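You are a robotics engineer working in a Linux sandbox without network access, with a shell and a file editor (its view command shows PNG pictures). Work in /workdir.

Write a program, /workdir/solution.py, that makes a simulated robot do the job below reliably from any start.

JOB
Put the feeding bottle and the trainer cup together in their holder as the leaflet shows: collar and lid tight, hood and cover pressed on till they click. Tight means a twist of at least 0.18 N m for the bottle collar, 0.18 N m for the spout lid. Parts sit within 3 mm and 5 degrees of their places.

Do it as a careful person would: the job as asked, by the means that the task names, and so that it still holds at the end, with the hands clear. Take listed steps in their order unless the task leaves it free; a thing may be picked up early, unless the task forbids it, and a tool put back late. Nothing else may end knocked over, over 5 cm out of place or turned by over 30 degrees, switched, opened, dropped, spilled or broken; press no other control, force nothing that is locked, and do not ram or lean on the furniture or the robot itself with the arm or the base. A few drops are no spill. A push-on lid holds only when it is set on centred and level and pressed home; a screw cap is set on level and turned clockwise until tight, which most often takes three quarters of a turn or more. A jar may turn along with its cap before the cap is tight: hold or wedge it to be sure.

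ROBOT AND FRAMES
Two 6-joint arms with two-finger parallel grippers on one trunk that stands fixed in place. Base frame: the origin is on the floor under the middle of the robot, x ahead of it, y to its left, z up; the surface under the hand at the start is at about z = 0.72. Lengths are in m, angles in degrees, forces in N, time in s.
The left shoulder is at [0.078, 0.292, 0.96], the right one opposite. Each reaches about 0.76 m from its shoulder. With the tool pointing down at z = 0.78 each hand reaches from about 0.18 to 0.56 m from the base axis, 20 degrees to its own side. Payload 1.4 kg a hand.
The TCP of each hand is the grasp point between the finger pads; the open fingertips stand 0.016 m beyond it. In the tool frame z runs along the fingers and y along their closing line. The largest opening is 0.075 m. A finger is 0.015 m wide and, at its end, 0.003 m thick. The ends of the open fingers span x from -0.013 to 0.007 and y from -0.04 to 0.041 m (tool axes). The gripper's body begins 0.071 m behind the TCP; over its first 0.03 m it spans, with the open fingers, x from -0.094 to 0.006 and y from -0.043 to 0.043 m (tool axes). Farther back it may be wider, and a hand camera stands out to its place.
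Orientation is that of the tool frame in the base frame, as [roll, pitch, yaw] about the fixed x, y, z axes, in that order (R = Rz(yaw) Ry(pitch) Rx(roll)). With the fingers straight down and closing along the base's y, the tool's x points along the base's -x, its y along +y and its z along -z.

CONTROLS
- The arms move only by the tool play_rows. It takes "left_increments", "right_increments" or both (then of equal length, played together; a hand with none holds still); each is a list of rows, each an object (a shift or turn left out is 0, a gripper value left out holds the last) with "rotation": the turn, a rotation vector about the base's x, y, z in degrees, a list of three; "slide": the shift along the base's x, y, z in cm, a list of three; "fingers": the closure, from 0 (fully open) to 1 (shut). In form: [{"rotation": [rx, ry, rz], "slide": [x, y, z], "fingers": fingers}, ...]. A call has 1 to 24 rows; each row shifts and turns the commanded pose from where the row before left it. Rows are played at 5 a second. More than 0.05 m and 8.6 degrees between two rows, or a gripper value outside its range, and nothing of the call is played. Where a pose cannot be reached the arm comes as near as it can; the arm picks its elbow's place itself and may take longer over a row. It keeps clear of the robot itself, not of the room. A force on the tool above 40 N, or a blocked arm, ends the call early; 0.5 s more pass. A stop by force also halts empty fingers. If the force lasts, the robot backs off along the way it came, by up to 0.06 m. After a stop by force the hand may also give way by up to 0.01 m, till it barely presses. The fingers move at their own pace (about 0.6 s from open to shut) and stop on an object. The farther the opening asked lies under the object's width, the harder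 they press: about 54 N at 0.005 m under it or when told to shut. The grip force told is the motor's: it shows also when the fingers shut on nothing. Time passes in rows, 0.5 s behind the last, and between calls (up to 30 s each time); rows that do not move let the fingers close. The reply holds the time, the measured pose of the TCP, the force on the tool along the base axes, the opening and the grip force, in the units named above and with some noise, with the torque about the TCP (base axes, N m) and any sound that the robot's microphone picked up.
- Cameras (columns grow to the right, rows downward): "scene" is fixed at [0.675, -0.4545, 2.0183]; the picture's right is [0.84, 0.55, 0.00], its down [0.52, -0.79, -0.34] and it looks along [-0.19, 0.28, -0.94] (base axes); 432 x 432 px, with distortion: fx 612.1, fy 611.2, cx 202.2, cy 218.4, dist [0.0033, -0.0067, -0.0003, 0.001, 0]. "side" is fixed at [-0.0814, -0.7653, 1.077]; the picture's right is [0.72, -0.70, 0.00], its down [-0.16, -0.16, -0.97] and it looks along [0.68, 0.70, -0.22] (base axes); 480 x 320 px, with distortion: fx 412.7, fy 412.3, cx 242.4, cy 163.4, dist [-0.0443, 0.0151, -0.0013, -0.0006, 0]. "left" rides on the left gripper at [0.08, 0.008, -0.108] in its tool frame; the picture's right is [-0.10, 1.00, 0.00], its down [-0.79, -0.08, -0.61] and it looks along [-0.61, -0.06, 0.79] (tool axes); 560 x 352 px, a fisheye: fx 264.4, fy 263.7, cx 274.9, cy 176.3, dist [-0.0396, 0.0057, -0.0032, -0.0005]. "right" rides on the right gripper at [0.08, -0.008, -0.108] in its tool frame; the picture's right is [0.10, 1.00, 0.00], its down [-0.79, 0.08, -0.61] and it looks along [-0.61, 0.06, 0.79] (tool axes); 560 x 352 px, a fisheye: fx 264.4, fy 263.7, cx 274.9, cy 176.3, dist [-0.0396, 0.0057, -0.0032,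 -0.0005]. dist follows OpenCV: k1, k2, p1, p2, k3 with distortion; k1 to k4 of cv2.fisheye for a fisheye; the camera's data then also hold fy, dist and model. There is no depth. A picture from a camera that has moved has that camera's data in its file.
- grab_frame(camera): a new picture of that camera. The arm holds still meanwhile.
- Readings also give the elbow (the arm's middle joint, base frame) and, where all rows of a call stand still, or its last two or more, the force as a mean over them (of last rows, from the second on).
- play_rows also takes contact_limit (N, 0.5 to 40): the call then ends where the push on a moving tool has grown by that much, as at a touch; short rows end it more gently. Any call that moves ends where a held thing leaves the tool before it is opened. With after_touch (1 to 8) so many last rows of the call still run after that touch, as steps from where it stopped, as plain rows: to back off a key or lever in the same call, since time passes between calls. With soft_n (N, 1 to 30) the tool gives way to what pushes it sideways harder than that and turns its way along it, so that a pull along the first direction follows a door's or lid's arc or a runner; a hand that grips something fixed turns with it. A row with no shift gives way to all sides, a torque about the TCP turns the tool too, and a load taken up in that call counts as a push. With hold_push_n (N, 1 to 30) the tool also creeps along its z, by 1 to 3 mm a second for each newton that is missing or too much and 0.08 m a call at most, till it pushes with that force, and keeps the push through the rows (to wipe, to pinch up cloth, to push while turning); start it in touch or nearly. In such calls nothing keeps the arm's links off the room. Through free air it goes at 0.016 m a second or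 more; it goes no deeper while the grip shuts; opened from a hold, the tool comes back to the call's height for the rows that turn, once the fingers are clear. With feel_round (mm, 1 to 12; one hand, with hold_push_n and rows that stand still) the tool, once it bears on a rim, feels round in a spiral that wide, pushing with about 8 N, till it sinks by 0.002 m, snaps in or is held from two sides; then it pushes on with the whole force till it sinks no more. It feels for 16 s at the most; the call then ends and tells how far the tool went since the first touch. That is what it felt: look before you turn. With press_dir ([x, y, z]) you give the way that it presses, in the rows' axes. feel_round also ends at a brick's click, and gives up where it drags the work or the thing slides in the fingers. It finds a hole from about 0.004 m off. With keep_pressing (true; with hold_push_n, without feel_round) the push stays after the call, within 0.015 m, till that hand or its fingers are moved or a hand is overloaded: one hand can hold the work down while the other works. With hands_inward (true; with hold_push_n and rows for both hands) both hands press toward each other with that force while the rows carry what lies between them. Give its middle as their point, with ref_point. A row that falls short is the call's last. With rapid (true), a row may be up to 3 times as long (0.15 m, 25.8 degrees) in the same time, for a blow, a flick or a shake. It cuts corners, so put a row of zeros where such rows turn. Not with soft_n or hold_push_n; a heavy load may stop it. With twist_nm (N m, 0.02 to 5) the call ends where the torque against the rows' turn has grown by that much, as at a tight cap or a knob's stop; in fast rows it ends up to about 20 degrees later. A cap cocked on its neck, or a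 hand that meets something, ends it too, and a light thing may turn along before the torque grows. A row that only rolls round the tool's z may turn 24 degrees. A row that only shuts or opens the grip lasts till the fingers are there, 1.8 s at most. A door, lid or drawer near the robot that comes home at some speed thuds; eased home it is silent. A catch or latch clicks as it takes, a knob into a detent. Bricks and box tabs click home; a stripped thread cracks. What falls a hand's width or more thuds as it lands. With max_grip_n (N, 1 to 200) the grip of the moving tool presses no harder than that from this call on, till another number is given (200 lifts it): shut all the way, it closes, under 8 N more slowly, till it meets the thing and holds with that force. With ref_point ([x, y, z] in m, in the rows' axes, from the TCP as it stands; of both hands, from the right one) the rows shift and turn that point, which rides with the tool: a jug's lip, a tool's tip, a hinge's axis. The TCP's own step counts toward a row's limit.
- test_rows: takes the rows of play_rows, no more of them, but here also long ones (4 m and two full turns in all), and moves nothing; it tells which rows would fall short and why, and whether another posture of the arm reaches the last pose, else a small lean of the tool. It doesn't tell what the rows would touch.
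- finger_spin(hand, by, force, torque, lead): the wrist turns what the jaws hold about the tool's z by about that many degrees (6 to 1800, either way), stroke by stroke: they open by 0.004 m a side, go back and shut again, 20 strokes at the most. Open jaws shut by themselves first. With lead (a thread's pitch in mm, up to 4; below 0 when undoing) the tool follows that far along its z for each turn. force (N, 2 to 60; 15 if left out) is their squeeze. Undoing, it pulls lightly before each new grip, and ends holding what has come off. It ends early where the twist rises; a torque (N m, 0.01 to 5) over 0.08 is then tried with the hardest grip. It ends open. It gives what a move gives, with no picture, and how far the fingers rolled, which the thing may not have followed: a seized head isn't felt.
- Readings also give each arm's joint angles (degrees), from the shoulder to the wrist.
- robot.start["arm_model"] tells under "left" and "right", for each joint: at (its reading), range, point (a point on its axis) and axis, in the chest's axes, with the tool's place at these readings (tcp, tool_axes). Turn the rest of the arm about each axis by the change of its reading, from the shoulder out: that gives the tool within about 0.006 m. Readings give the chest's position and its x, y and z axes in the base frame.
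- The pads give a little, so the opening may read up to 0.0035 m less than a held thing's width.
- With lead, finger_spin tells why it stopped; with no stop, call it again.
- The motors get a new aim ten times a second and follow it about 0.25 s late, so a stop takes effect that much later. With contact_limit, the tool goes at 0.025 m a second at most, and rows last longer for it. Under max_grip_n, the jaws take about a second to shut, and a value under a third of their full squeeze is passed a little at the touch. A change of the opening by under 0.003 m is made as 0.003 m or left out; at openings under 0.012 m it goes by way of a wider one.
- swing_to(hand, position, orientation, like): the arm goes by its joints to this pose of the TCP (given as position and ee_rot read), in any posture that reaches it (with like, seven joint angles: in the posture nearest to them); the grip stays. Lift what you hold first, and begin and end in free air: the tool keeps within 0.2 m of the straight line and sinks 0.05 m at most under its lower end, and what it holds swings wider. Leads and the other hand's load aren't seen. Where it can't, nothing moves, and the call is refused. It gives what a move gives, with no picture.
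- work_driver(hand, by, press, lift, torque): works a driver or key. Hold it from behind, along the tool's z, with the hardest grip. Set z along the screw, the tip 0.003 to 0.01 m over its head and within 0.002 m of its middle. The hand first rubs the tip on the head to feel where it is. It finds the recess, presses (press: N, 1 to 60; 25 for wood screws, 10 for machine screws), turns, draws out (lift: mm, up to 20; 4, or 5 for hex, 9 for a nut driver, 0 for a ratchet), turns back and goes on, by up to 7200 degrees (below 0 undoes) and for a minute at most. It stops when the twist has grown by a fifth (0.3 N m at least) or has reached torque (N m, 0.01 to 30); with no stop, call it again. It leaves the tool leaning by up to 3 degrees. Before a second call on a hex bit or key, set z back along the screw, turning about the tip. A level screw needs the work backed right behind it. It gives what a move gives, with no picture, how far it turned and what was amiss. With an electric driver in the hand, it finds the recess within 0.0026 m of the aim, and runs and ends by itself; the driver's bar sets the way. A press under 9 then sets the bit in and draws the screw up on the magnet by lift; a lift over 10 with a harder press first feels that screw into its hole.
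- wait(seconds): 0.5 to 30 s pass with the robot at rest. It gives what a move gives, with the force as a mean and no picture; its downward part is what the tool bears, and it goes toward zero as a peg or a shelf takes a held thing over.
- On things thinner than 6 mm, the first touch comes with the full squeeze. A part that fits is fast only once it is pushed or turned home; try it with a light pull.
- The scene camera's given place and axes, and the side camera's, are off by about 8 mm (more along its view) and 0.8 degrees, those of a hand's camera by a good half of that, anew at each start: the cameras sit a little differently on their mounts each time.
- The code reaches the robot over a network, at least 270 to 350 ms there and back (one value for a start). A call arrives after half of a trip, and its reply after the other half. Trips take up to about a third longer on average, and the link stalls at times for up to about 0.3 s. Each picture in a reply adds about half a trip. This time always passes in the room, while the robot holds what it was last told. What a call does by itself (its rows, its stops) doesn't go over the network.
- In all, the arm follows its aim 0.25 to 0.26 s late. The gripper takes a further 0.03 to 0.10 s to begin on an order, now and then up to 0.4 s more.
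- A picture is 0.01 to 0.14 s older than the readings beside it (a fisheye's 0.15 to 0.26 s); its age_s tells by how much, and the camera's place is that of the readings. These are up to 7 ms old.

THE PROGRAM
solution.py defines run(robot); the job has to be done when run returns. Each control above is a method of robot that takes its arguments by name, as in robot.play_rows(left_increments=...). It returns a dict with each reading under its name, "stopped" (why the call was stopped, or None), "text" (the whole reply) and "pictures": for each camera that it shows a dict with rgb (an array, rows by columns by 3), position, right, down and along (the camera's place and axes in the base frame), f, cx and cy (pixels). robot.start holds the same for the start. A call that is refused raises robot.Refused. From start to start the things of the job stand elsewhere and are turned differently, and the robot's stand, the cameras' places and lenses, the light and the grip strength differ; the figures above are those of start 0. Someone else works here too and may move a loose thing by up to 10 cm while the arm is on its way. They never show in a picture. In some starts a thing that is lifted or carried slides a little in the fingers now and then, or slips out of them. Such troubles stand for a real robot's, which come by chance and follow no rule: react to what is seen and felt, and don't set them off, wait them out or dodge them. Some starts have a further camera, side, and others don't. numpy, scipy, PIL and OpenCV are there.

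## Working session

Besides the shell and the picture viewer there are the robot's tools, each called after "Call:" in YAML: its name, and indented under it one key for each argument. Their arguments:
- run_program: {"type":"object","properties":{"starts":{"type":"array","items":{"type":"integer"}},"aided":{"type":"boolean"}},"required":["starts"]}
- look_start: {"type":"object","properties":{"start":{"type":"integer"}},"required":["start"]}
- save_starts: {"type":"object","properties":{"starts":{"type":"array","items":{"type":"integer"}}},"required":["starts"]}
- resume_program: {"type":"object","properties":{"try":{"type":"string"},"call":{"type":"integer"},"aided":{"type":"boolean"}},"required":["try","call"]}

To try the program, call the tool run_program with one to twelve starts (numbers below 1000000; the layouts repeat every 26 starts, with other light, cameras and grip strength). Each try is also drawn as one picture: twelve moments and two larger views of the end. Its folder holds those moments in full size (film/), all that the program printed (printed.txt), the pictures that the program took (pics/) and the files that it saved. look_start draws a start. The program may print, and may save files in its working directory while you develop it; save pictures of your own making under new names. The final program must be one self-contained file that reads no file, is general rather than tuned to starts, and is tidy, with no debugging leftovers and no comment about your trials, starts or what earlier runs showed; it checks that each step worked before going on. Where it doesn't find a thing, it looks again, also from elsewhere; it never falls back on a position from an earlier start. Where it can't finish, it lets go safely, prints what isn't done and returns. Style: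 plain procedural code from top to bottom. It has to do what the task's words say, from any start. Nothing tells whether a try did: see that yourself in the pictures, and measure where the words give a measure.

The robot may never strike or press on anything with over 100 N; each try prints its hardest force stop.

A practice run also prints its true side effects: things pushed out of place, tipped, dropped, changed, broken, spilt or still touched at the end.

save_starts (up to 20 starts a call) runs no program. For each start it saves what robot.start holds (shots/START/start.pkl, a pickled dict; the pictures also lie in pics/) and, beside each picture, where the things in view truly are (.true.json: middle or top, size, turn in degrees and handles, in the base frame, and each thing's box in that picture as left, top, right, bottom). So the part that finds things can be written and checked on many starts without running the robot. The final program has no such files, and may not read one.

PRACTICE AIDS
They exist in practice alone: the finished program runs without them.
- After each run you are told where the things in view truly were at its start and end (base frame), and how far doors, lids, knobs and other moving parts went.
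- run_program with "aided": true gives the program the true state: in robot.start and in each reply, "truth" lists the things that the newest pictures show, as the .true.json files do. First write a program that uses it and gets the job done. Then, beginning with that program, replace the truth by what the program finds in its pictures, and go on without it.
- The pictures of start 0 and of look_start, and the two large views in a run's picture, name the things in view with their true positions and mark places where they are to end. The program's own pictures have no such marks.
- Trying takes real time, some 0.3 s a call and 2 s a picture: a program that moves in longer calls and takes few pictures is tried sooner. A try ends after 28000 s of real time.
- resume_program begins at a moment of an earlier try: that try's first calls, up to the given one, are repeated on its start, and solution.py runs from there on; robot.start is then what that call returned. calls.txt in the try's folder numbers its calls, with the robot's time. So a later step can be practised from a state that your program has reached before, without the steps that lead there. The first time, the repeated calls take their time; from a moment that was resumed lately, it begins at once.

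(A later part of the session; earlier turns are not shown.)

```bash
cd /workdir && ls && cp -r src tmp/src_030 && wc -l src/* && grep -n "" runs/030_start55/printed.txt | sed -n 1,400p | cut -c1-220 | tail -150
```

```text
base.py
build.py
bundle.py
cam0.py
dev.py
devlib.py
ed.py
ffit.py
kfit.py
kin.py
mont.py
off.py
pics
probe1.py
probe2.py
runs
s1.py
s2.py
s3.py
s4.py
s5.py
s6.py
s7.py
shapes0.py
shots
show.py
solution.py
src
start0
summ.py
sysid.py
sysid2.py
t1.py
t10.py
t11.py
t12.py
t13.py
t14.py
t15.py
t16.py
t17.py
t18.py
t19.py
t2.py
t20.py
t21.py
t22.py
t23.py
t24.py
t25.py
t26.py
t27.py
t3.py
t4.py
t5.py
t6.py
t7.py
t8.py
t9.py
t_col.py
t_dbg.py
t_find.py
t_log.py
tmp
trace.txt
x1.py
x10.py
x11.py
x12.py
x2.py
x3.py
x4.py
x5.py
x6.py
x7.py
x8.py
x9.py
  193 src/a_geom.py
   81 src/b_shapes.py
  113 src/c_edges.py
  513 src/d_belief.py
  235 src/e_motion.py
  602 src/f_job.py
 1737 total
97:== #84 set_on vent left 180
98:  #85 t144 l 5x cmd[-2.   1.5 99.5] rot[-1.2 -2.5  0.6] mv[  0.2   0.8 120.1] F[-3.   0.8 -0.9] Tz-0.05 op15.7 g11   
99:  #86 t147 l 7x cmd[-105.7   18.1    3.9] rot[ 1.4  6.3 14.5] mv[-105.9   18.1   -8.1] F[-0.7  1.  -0.1] Tz-0.06 op15.7 g11   
100:  #87 t148 l 1x cmd[-0.2 -0.2 -7.1] rot[-0.2 -0.3  0. ] mv[ 0.  -0.5 -7.7] F[ 4.5 -2.5  1.5] Tz-0.01 op15.7 g11   
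101:  #88 t151 r 13x cmd[ 30.  311.1 -44.3] rot[ 18.3 -20.9   4.2] mv[ 28.3 314.2 -42.6] F[1.6 1.  1.1] Tz0.04 op75.1 g0   
102: #90 fit lr bottle true[ 0. 52.  5.] yaw-101.0 tilt0 err[-0.   0.6  0.1] lean0.1 | BAD ['ring']
103: #90 fit lr vent true[ -1.  53. 144.] yaw-75.0 tilt2 err[ 0.3  0.5 -0.8] lean1.5 | 
104:  #91 t156 l 1x cmd[-0.9 -0.7 -6.4] rot[-0.8 -0.9 -0.3] mv[-1.3 -0.5 -6.1] F[ 3.5 -1.8  1.1] Tz0.01 op15.7 g11   
105:  #92 t158 l 10x cmd[  0.8   2.4 -73. ] rot[ 0.9  1.3 -0.3] mv[  1.1   0.8 -56.8] F[-0.6  0.3  1.1] Tz0.01 op15.7 g11   
106: #94 fit lr bottle true[ 0. 52.  5.] yaw-101.0 tilt0 err[-0.   0.6  0.1] lean0.1 | BAD ['ring']
107: #94 fit lr vent true[-1. 52. 82.] yaw-75.0 tilt0 err[ 0.9  0.3 -1. ] lean0.2 | 
108:  #95 t162 l 2x cmd[-0.2  0.4 -9.4] rot[ 0.1  0.2 -0.1] mv[-1.1 -0.6 -9.9] F[-2.1  2.7  1. ] Tz0.00 op15.7 g11   
109:  #96 t163 l 1x cmd[3.5 0.7 4.5] rot[ 0.5 -0.6  0.4] mv[ 1.   1.9 -1.8] F[-2.8  1.7 -1.2] Tz0.01 op15.7 g11   
110:  #97 t164 l 1x cmd[ 1.2 -5.2  5.8] rot[-1.2 -0.9  0.3] mv[ 2.2 -3.4  2.5] F[-1.2  0.9 -1.1] Tz-0.07 op15.7 g11   
111:  #98 t165 l 1x cmd[-4.4  4.7  2. ] rot[-0.1  0.5 -0.5] mv[-3.1  3.1 -3.1] F[ 3.1 -2.6  0.1] Tz0.00 op15.7 g10   
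112: #100 fit lr bottle true[ 0. 52.  5.] yaw-101.0 tilt0 err[-0.   0.6  0.1] lean0.1 | BAD ['ring']
113: #100 fit lr vent true[-2. 53. 69.] yaw-75.0 tilt1 err[ 0.7  0.  -1.3] lean0.2 | 
114:  #101 t169 l 1x cmd[ 2.5 -0.4 -7.8] rot[1. 1. 0.] mv[ 0.2  0.7 -0.3] F[-2.8  2.6 -0.2] Tz-0.05 op15.7 g11   
115:  #102 t170 l 1x cmd[-0.6 -1.4 -0.2] rot[ 0.2 -0.  -0.2] mv[ 1.1 -0.6  1.3] F[-3.4  2.3 -0.4] Tz0.00 op15.7 g12   
116:  #103 t171 l 1x cmd[-0.9 -1.8 -0.1] rot[-0.4  0.3  0.5] mv[-0.4 -1.6  1. ] F[-1.5  1.9  0. ] Tz-0.02 op15.7 g11   
117:  #104 t172 l 1x cmd[ 0.6  3.7 -4.8] rot[ 0.3 -0.  -0.2] mv[ 1.4  1.  -1.6] F[-2.3  1.2  1.1] Tz0.04 op15.7 g11   
118:  #105 t173 l 1x cmd[-0.9 -1.8  7.7] rot[-0.3 -1.  -0.3] mv[-0.4 -1.2  0.4] F[ 2.3 -1.2  0.1] Tz0.02 op15.7 g11   
119:  #106 t175 l 5x cmd[  0.1   3.1 -16.1] rot[0.5 1.  0.7] mv[-0.1  2.  -8. ] F[ 0.4 -0.4  0.9] Tz-0.02 op15.7 g11   
120: #108 fit lr bottle true[ 0. 52.  5.] yaw-101.0 tilt0 err[-0.   0.6  0.1] lean0.1 | BAD ['ring']
121: #108 fit lr vent true[-1. 53. 63.] yaw-75.0 tilt1 err[ 1.   0.2 -1.3] lean0.3 | 
122:dip -3.8 0.2
123:  #109 t179 l 5x cmd[-0.7 -1.3 -9.1] rot[0.2 0.2 0.2] mv[ 0.4 -0.6 -6.8] F[ 1.4 -0.1  1.2] Tz0.00 op15.7 g12   
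124: #111 fit lr bottle true[ 0. 52.  5.] yaw-101.0 tilt0 err[-0.1  0.6  0.1] lean0.1 | BAD ['ring']
125: #111 fit lr vent true[ 0. 53. 56.] yaw-75.0 tilt1 err[ 1.2 -0.5 -1.2] lean0.4 | 
126:down [1.4 0.3 0.3]
127:== #111 release vent left
128:  #112 t184 l 4x cmd[ 2.3 -0.8 11.1] rot[-0.8 -0.9 -0.3] mv[0.  0.3 0.4] F[-2.1  1.  -0.2] Tz-0.01 op15.7 g12   
129:  #113 t185 l 3x cmd[0. 0. 0.] rot[0. 0. 0.] mv[ 0.1 -0.2  0.1] F[-1.9  0.9 -0.1] Tz0.02 op28.6 g0 {'max_grip_n': 200}  
130:  #114 t187 l 3x cmd[ 1.2 -0.9 34.5] rot[-0.6 -0.8 -0. ] mv[ 1.5 -0.8 25.2] F[ 2.9 -2.9 -0.5] Tz-0.03 op28.6 g0   
131: #116 fit lr vent true[ 0. 53. 55.] yaw-75.0 tilt0 err[ 0.9 -0.2 -0.3] lean0.8 | bottle true[ 0. 52.  5.] yaw-101.0 tilt0 err[-0.   0.6  0.1] lean0.1 | BAD ['ring']
132:rest [1.5 0.1 0.7]
133:== #116 locate teat
134:== #116 bring teat
135:teat left 22 yaw 2 cost 1.2
136:== #116 take_hold teat left 6
137:  #117 t194 r 13x cmd[ -26.6 -312.8   38.5] rot[-18.2  21.5  -4. ] mv[ -26.5 -313.3   38.7] F[-2.3  1.9 -1.3] Tz-0.04 op75.1 g0   
138:  #118 t195 l 1x cmd[ 1.8 -0.8  9.5] rot[-0.1 -0.1 -0. ] mv[ 1.8 -0.2  9.3] F[ 0.1 -0.5 -0.6] Tz0.00 op28.6 g0   
139:  #119 t197 l 6x cmd[-24.1  97.3  -9.2] rot[ 1.1  8.1 31.6] mv[-21.   94.5  -3.2] F[ 2.3 -1.9 -0.7] Tz-0.06 op46.7 g0   
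140:  #120 t199 l 5x cmd[  -1.7   -2.8 -119.2] rot[ 0.4  0.7 -0.3] mv[  -1.2   -2.8 -108.4] F[0.  0.4 1.1] Tz-0.03 op46.7 g0   
141:  #121 t200 l 3x cmd[0. 0. 0.] rot[0. 0. 0.] mv[-0.1  0.1 -0.1] F[0.8 0.4 0.9] Tz-0.04 op46.7 g0 {'max_grip_n': 200}  
142: #122 fit l teat true[-20. 145.   0.] yaw-90.0 tilt0 err[0.8 0.  0.1] lean0.5 | vent true[ 0. 53. 55.] yaw-75.0 tilt0 err[ 0.7 -0.3 -0.2] lean0.7 | 
143:  #123 t204 l 9x cmd[ -2.3  -1.3 -48.7] rot[ 0.2  0.2 -0. ] mv[ -1.8   0.7 -48.3] F[ 0.2 -0.4  1.1] Tz-0.02 op46.7 g0   
144: #124 fit l teat true[-20. 145.   0.] yaw-90.0 tilt0 err[ 0.5 -0.1  0.1] lean0.4 | ?vent true[ 0. 53. 55.] yaw-75.0 tilt0 err[ 0.7 -0.3 -0.2] lean0.7 | 
145:  #125 t206 l 2x cmd[-1.4 -2.6 -8.3] rot[-0.7  0.2 -0.5] mv[ 0.6 -1.4 -9.4] F[-1.1  0.9  1.3] Tz0.02 op46.7 g0   
146:  #126 t208 l 1x cmd[ 1.4 -0.7  4.6] rot[-0.1 -0.4 -0.4] mv[-0.2 -0.4  0.7] F[ 1.  -0.5 -1.4] Tz-0.01 op46.7 g0   
147: #127 fit l teat true[-20. 145.   0.] yaw-90.0 tilt0 err[ 0.2 -0.2 -0. ] lean0.3 | ?vent true[ 0. 53. 55.] yaw-75.0 tilt0 err[ 0.7 -0.3 -0.3] lean0.7 | 
148:  #128 t211 l 3x cmd[0. 0. 0.] rot[0. 0. 0.] mv[-0.3 -0.2 -0.3] F[0.7 0.  0.5] Tz-0.02 op24.8 g1 {'max_grip_n': 6} stopped in row 3 (left hand): the held thing left the tool; the commanded pose is now the measured on
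149: #129 fit l ?vent true[ 0. 53. 55.] yaw-75.0 tilt0 err[ 0.7 -0.2 -0.3] lean0.7 | 
150: #129 fit l teat true[-20. 146.   0.] yaw-90.0 tilt0 err[ 1.9 -0.2 -0.8] lean1.1 | 
151:  #130 t214 l 3x cmd[ 4.1 -2.3 27.4] rot[-0.5 -0.8  0. ] mv[ 0.8  1.6 18.8] F[ 0.8  0.6 -1.8] Tz-0.03 op24.8 g2   
152: #131 fit l ?vent true[ 0. 53. 55.] yaw-75.0 tilt0 err[ 0.1 -0.4 -0.2] lean0.6 | 
153: #131 fit l teat true[-20. 146.  18.] yaw-90.0 tilt0 err[-1.   0.   0.1] lean1.3 | 
154:== #131 set_on teat left 165
155:NOTE SHIFT teat 130 25 5
156:  #132 t218 l 7x cmd[ -1.9   2.8 156.1] rot[0.3 0.1 0.3] mv[  0.    1.6 155.6] F[ 0.1  0.2 -2.1] Tz0.00 op24.8 g2   
157:  #133 t220 l 6x cmd[  0.2 -76.2 -11.5] rot[  1.6   1.7 -32.6] mv[  2.7 -76.3  -0.4] F[-2.6  2.5 -1.4] Tz0.08 op24.8 g1   
158:  #134 t221 l 1x cmd[ -1.6   0.9 -19.5] rot[ 0.   0.  -0.1] mv[ -1.3   0.8 -15.2] F[ 1.9 -0.8  0.7] Tz0.05 op24.8 g2   
159:  #135 t225 r 15x cmd[ 39.5 341.3 -58.9] rot[ 18.6 -18.1  13.3] mv[ 39.4 342.3 -52.6] F[1.5 0.9 1.8] Tz0.05 op75.1 g0   
160: #137 fit lr ?vent true[ 0. 53. 55.] yaw-75.0 tilt0 err[-4.1 -0.5 -0.2] lean0.6 | BAD ['bottle', 'holder', 'ring', 'vent']
161: #137 fit lr teat true[-20.  73. 157.] yaw-122.0 tilt2 err[ 15.6 -19.5  -0.6] lean2.7 | 
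162:  #138 t230 l 2x cmd[ 0.2 -1.1  4.8] rot[-2.5 -3.3 -0.2] mv[ 0.1 -0.2 -7.2] F[ 4.2 -3.5  0.4] Tz0.00 op24.8 g2   
163: #140 fit lr ?vent true[ 0. 53. 55.] yaw-75.0 tilt0 err[-4.1 -0.5 -0.2] lean0.6 | BAD ['bottle', 'holder', 'ring', 'vent']
164: #140 fit lr teat true[-20.  72. 149.] yaw-122.0 tilt0 err[ 15.3 -19.4  -0.4] lean0.1 | 
165:  #141 t234 l 1x cmd[-0.   1.2 -5.6] rot[0.2 0.9 0.9] mv[ 0.3  0.  -0.8] F[ 0.3  0.2 -0.4] Tz-0.05 op24.8 g2   
166:  #142 t236 l 5x cmd[ -0.5   1.5 -16.4] rot[0.7 1.  0.1] mv[-0.1 -0.2 -8.6] F[-0.8  0.6  0.3] Tz-0.06 op24.8 g1   
167: #144 fit lr ?vent true[ 0. 53. 55.] yaw-75.0 tilt0 err[-4.1 -0.5 -0.2] lean0.6 | BAD ['bottle', 'holder', 'ring', 'vent']
168: #144 fit lr teat true[-20.  71. 140.] yaw-122.0 tilt0 err[ 15.2 -18.6  -0.2] lean1.1 | 
169:dip -4.6 0.6
170:  #145 t241 l 4x cmd[ 2.4 -0.7 -2.3] rot[ 0.4  0.7 -0. ] mv[ 0.5 -0.1 -5.1] F[-2.8  1.8 -0.5] Tz-0.02 op24.8 g2   
171: #147 fit lr ?vent true[ 0. 52. 55.] yaw-75.0 tilt0 err[-4.1  0.5 -0.2] lean0.6 | BAD ['bottle', 'holder', 'ring', 'vent']
172: #147 fit lr teat true[-20.  70. 136.] yaw-122.0 tilt0 err[ 15.2 -18.2  -1. ] lean1.0 | 
173:down [ 1.  -0.4  0.7]
174:== #147 release teat left
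175:  #148 t245 l 4x cmd[ 0.  -0.3  5.4] rot[-0.4 -0.8 -0.2] mv[ 0.  -0.6  1.7] F[ 0.   0.1 -0.3] Tz0.00 op24.8 g2   
176:  #149 t247 l 3x cmd[0. 0. 0.] rot[0. 0. 0.] mv[ 0.1 -0.1  0. ] F[ 0.4 -0.8  0.8] Tz-0.01 op47.0 g0 {'max_grip_n': 200}  {'heard': 'thud'}
177:  #150 t249 l 6x cmd[ 0.9 -0.7 61. ] rot[-0.6 -0.8  0. ] mv[ 0.3 -0.8 50.7] F[-1.1  0.5 -1.1] Tz-0.02 op47.0 g0   
178: #152 fit lr ?teat true[-50.  97.  -9.] yaw-140.0 tilt117 err[ 45.4 -44.8 144.5] lean0.6 | ?vent true[ 0. 52. 55.] yaw-75.0 tilt0 err[-4.   0.4 -0.2] lean0.6 | BAD ['bottle', 'holder', 'teat', 'vent']
179:Trouble: the teat is not seen on its seat.
180:== #152 let_go teat
181:  #153 t254 l 4x cmd[-0.5 -0.8 -8.6] rot[ 0.4  0.5 -0.2] mv[ 0.1  0.  -0.1] F[0.5 0.4 0.6] Tz-0.02 op47.0 g0   
182:  #154 t255 r 4x cmd[-0.8  1.   5.1] rot[-0.2 -0.6  0.3] mv[-0.4 -0.2 -0.2] F[ 0.  -0.4 -1. ] Tz0.01 op75.1 g0   
183:  #155 t259 l 13x cmd[-97.4 309.   21.8] rot[  3.1  -2.4 -11.8] mv[-94.6 306.7  26.1] F[ 1.5 -0.4  0.5] Tz0.04 op74.8 g0   
184:  #156 t260 l 1x cmd[ 2.6  0.7 -8.5] rot[ 0.1  1.  -0.1] mv[-0.8  0.6 -6.1] F[ 0.8 -1.1  0.8] Tz0.04 op74.8 g0   
185:  #157 t264 r 14x cmd[ -37.7 -322.6   63.3] rot[-18.5  16.7 -13.7] mv[ -38.8 -322.6   58.5] F[-0.9 -1.2 -0.8] Tz0.04 op75.1 g0   
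186:== #157 locate teat
187:  #158 t268 l 15x cmd[  54.7 -269.7   -2.3] rot[ 1.9  9.2 42.1] mv[  53.5 -266.8   -5.4] F[ 0.5  0.5 -0.7] Tz-0.04 op74.8 g0   
188: #159 fit l ?vent true[ 0. 52. 55.] yaw-75.0 tilt0 err[-4.   0.4 -0.2] lean0.6 | BAD ['bottle', 'holder', 'ring', 'vent']
189: #159 fit l ?vent true[ 0. 52. 55.] yaw-75.0 tilt0 err[-4.   0.4 -0.2] lean0.6 | BAD ['bottle', 'holder', 'ring', 'vent']
190:  #160 t273 l 6x cmd[32.4 62.5  6.4] rot[  0.3  -2.5 -25.6] mv[32.4 59.4  1.7] F[ 1.  -2.  -0.1] Tz0.02 op74.8 g0   
191: #161 fit l ?vent true[ 0. 52. 55.] yaw-75.0 tilt0 err[-4.   0.4 -0.2] lean0.6 | BAD ['bottle', 'holder', 'ring', 'vent']
192: #161 fit l ?vent true[ 0. 52. 55.] yaw-75.0 tilt0 err[-3.4  0.1 -0.2] lean0.6 | BAD ['holder', 'ring', 'vent']
193:  #162 t279 l 10x cmd[-84.  210.5   3.2] rot[ -0.8  -8.1 -16.5] mv[-81.9 211.1   6.5] F[0.8 0.3 1.3] Tz0.08 op74.8 g0   
194:  #163 t282 r 14x cmd[ 58.3 227.8 -13.8] rot[ -5.2   4.9 -42.6] mv[ 57.7 228.5  -9.2] F[-4.9 -2.7 -1.6] Tz0.08 op75.1 g0   
195: #164 fit r ?vent true[ 0. 52. 55.] yaw-75.0 tilt0 err[-3.4  0.1 -0.2] lean0.6 | BAD ['bottle', 'holder', 'ring', 'vent']
196: #164 fit r teat true[-50.  97.  -9.] yaw-140.0 tilt117 err[ 162.9 -458.7   -7.8] lean111.4 | ?vent true[ 0. 52. 55.] yaw-75.0 tilt0 err[-3.3  0.1 -0.2] lean0.6 | BAD ['bottle', 'holder', 'vent']
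197:== #164 examine teat
198:  #165 t290 r 12x cmd[ 148.2 -219.   -55.5] rot[ -1.9  -5.8 -38.1] mv[ 145.3 -215.1  -51.7] F[-4.4  1.2 -0.7] Tz0.01 op75.1 g0   
199:  #166 t291 r 3x cmd[ -4.4   2.4 -62.8] rot[1.2 0.7 0. ] mv[  2.2  -0.4 -57.4] F[-0.2  0.4  2. ] Tz-0.01 op75.1 g0   
200: #167 fit r ?vent true[ 0. 52. 55.] yaw-75.0 tilt0 err[-3.4  0.1 -0.2] lean0.6 | 
201:NOTE examine teat []
202:  #168 t295 r 3x cmd[ 4.2  0.2 72.5] rot[-0.3 -1.8  0. ] mv[-1.7 -0.1 54.3] F[-2.8  0.  -1.8] Tz0.03 op75.1 g0   
203:  #169 t298 r 11x cmd[ -3.7 -17.2  -4.9] rot[ 1.3  2.3 60.7] mv[ -0.6 -17.4   2.3] F[-4.6  1.4 -1.3] Tz-0.06 op75.1 g0   
204:  #170 t299 r 3x cmd[ -3.4   1.5 -70.4] rot[-0.4  1.9 -0.4] mv[  0.7   1.8 -60.7] F[ 0.9 -0.6  2.1] Tz0.08 op75.1 g0   
205: #171 fit r ?vent true[ 0. 52. 55.] yaw-75.0 tilt0 err[-3.4  0.1 -0.2] lean0.6 | BAD ['holder']
206:NOTE examine teat []
207:  #172 t303 r 3x cmd[ 4.7 -0.5 75.4] rot[-0.1 -1.8 -0.1] mv[ 1.  -1.2 57.6] F[ 2.3 -0.5 -0.6] Tz-0.01 op75.1 g0   
208:  #173 t306 r 9x cmd[-121.1  170.2   50.8] rot[-1.9  4.4  3.2] mv[-116.9  170.3   59.4] F[ 2.1 -0.6  0.2] Tz0.04 op75.1 g0   
209: #174 fit r ?vent true[ 0. 52. 55.] yaw-75.0 tilt0 err[-3.4  0.1 -0.2] lean0.6 | BAD ['bottle', 'holder', 'vent']
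210: #174 fit r teat true[-50.  97.  -9.] yaw-140.0 tilt117 err[ 178.1 -382.9    8.2] lean0.4 | ?vent true[ 0. 52. 55.] yaw-75.0 tilt0 err[-3.4  0.1 -0.2] lean0.6 | BAD ['bottle', 'holder', 'vent']
211:== #174 examine teat
212:  #175 t313 r 11x cmd[135.4 -88.3 -63.6] rot[ -0.7  -7.1 -55.4] mv[128.2 -86.  -60.2] F[-7.1 -1.2 -1.1] Tz0.05 op75.1 g0   
213:  #176 t314 r 2x cmd[ -5.4  -0.5 -55.7] rot[-0.2  1.2  0.6] mv[ -0.1   0.4 -48.8] F[ 1.8 -0.4  1.3] Tz-0.02 op75.1 g0   
214: #177 fit r ?vent true[ 0. 52. 55.] yaw-75.0 tilt0 err[-3.4  0.1 -0.2] lean0.6 | 
215:NOTE examine teat [(np.float64(0.69), 0)]
216:  #178 t318 r 3x cmd[ 2.9  0.1 70.5] rot[ 0.1 -1.6 -0. ] mv[-2.  -0.7 48.7] F[-1.3  0.1 -1.1] Tz0.02 op75.1 g0   
217:  #179 t321 r 11x cmd[  0.  -15.4  -4.1] rot[ 1.8  1.8 60.2] mv[  1.3 -17.3   2.4] F[ 5.   0.8 -0.3] Tz-0.03 op75.1 g0   
218:  #180 t323 r 3x cmd[ -2.2   1.7 -65.2] rot[0.1 1.4 0.3] mv[  1.5   0.3 -52.4] F[0.6 0.3 0.9] Tz0.02 op75.1 g0   
219: #181 fit r ?vent true[ 0. 52. 55.] yaw-75.0 tilt0 err[-3.3  0.1 -0.2] lean0.6 | BAD ['bottle', 'holder']
220:NOTE examine teat []
221:  #182 t327 r 3x cmd[ 4.  -0.  69.6] rot[ 0.  -1.8 -0.1] mv[-1.1  0.  48.8] F[-1.4  0.5 -1.1] Tz-0.03 op75.1 g0   
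222:  #183 t330 r 10x cmd[-221.6  -60.3   54.1] rot[ 1.3  0.  12.2] mv[-215.1  -60.    68.5] F[ 3.  -1.   0.7] Tz-0.05 op75.1 g0   
223:  #184 t331 r 1x cmd[ 2.3 -1.6 -8.4] rot[-0.6  1.3  0.3] mv[-1.   0.9 -5.8] F[-2.4  0.7 -1. ] Tz-0.01 op75.1 g0   
224:  #185 t335 l 16x cmd[  40.4 -344.3   -9.9] rot[ 1.9 11.1 42.1] mv[  41.4 -343.    -5.7] F[-1.8  2.1 -1.2] Tz-0.06 op74.8 g0   
225: #186 fit l ?vent true[ 0. 52. 55.] yaw-75.0 tilt0 err[-3.3  0.1 -0.2] lean0.6 | BAD ['bottle', 'holder', 'vent']
226: #186 fit l ?vent true[ 0. 52. 55.] yaw-75.0 tilt0 err[-3.3  0.1 -0.2] lean0.6 | BAD ['bottle', 'holder', 'vent']
227:  #187 t342 l 14x cmd[ 75.9 247.4   7.8] rot[  1.1  -4.5 -50.4] mv[ 76.4 245.1   0.8] F[ 4.5 -1.1  1.3] Tz0.07 op74.8 g0   
228: #188 fit l ?vent true[ 0. 52. 55.] yaw-75.0 tilt0 err[-3.3  0.1 -0.2] lean0.6 | BAD ['bottle', 'holder']
229: #188 fit l ?vent true[ 0. 52. 55.] yaw-75.0 tilt0 err[-3.4  0.1 -0.2] lean0.6 | BAD ['bottle', 'holder']
230:  #189 t347 l 11x cmd[-133.1  -61.7   -4.7] rot[-2.9  1.7 50.4] mv[-133.6  -59.4   -3.7] F[ 1.6 -0.2  0.3] Tz0.00 op74.8 g0   
231: #190 fit l ?vent true[ 0. 52. 55.] yaw-75.0 tilt0 err[-3.4  0.1 -0.2] lean0.6 | BAD ['bottle', 'holder', 'vent']
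232: #190 fit l ?vent true[ 0. 52. 55.] yaw-75.0 tilt0 err[-3.3  0.1 -0.2] lean0.6 | BAD ['bottle', 'holder', 'vent']
233:  #191 t353 l 13x cmd[ 11.1 155.6   6.3] rot[  0.2  -8.2 -42.2] mv[ 13.8 153.4   8. ] F[1.3 0.  1.2] Tz0.07 op74.8 g0   
234:  #192 t358 r 16x cmd[ 49.8 296.3  -1.2] rot[ -5.9   2.1 -42.5] mv[ 48.9 293.7  -2.2] F[-3.  -2.8 -0.6] Tz0.05 op75.1 g0   
235: #193 fit r ?vent true[ 0. 52. 55.] yaw-75.0 tilt0 err[-3.3  0.1 -0.2] lean0.6 | BAD ['bottle', 'holder', 'vent']
236: #193 fit r ?vent true[ 0. 52. 55.] yaw-75.0 tilt0 err[-3.3  0.1 -0.2] lean0.6 | BAD ['bottle', 'holder', 'vent']
237:  #194 t364 r 15x cmd[  65.1 -242.2    7.7] rot[ 2.2  3.6 50.5] mv[  66.1 -240.7    0.4] F[-2.   0.7 -2. ] Tz-0.07 op75.1 g0   
238: #195 fit r ?vent true[ 0. 52. 55.] yaw-75.0 tilt0 err[-3.3  0.1 -0.2] lean0.6 | BAD ['holder']
239: #195 fit r ?vent true[ 0. 52. 55.] yaw-75.0 tilt0 err[-3.3  0.1 -0.2] lean0.6 | BAD ['holder']
240:  #196 t370 r 11x cmd[-124.9   59.1   -4.6] rot[ -0.4  -4.2 -50.6] mv[-124.2   59.6    1.5] F[3.  0.3 2. ] Tz0.06 op75.1 g0   
241: #197 fit r ?vent true[ 0. 52. 55.] yaw-75.0 tilt0 err[-3.3  0.1 -0.2] lean0.6 | BAD ['bottle', 'holder']
242: #197 fit r ?vent true[ 0. 52. 55.] yaw-75.0 tilt0 err[-3.3  0.1 -0.2] lean0.6 | BAD ['bottle', 'holder']
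243:The teat is not to be found.
244:  #198 t377 r 12x cmd[  11.  -113.     1.7] rot[ 4.4 -2.3 42.9] mv[   8.2 -114.    -0.6] F[-0.7  0.9 -0.8] Tz-0.05 op75.1 g0   
245:Not done: teat, collar, hood, cup, ring, lid, cover.
246:                                                                                                                                                                                                                        
```

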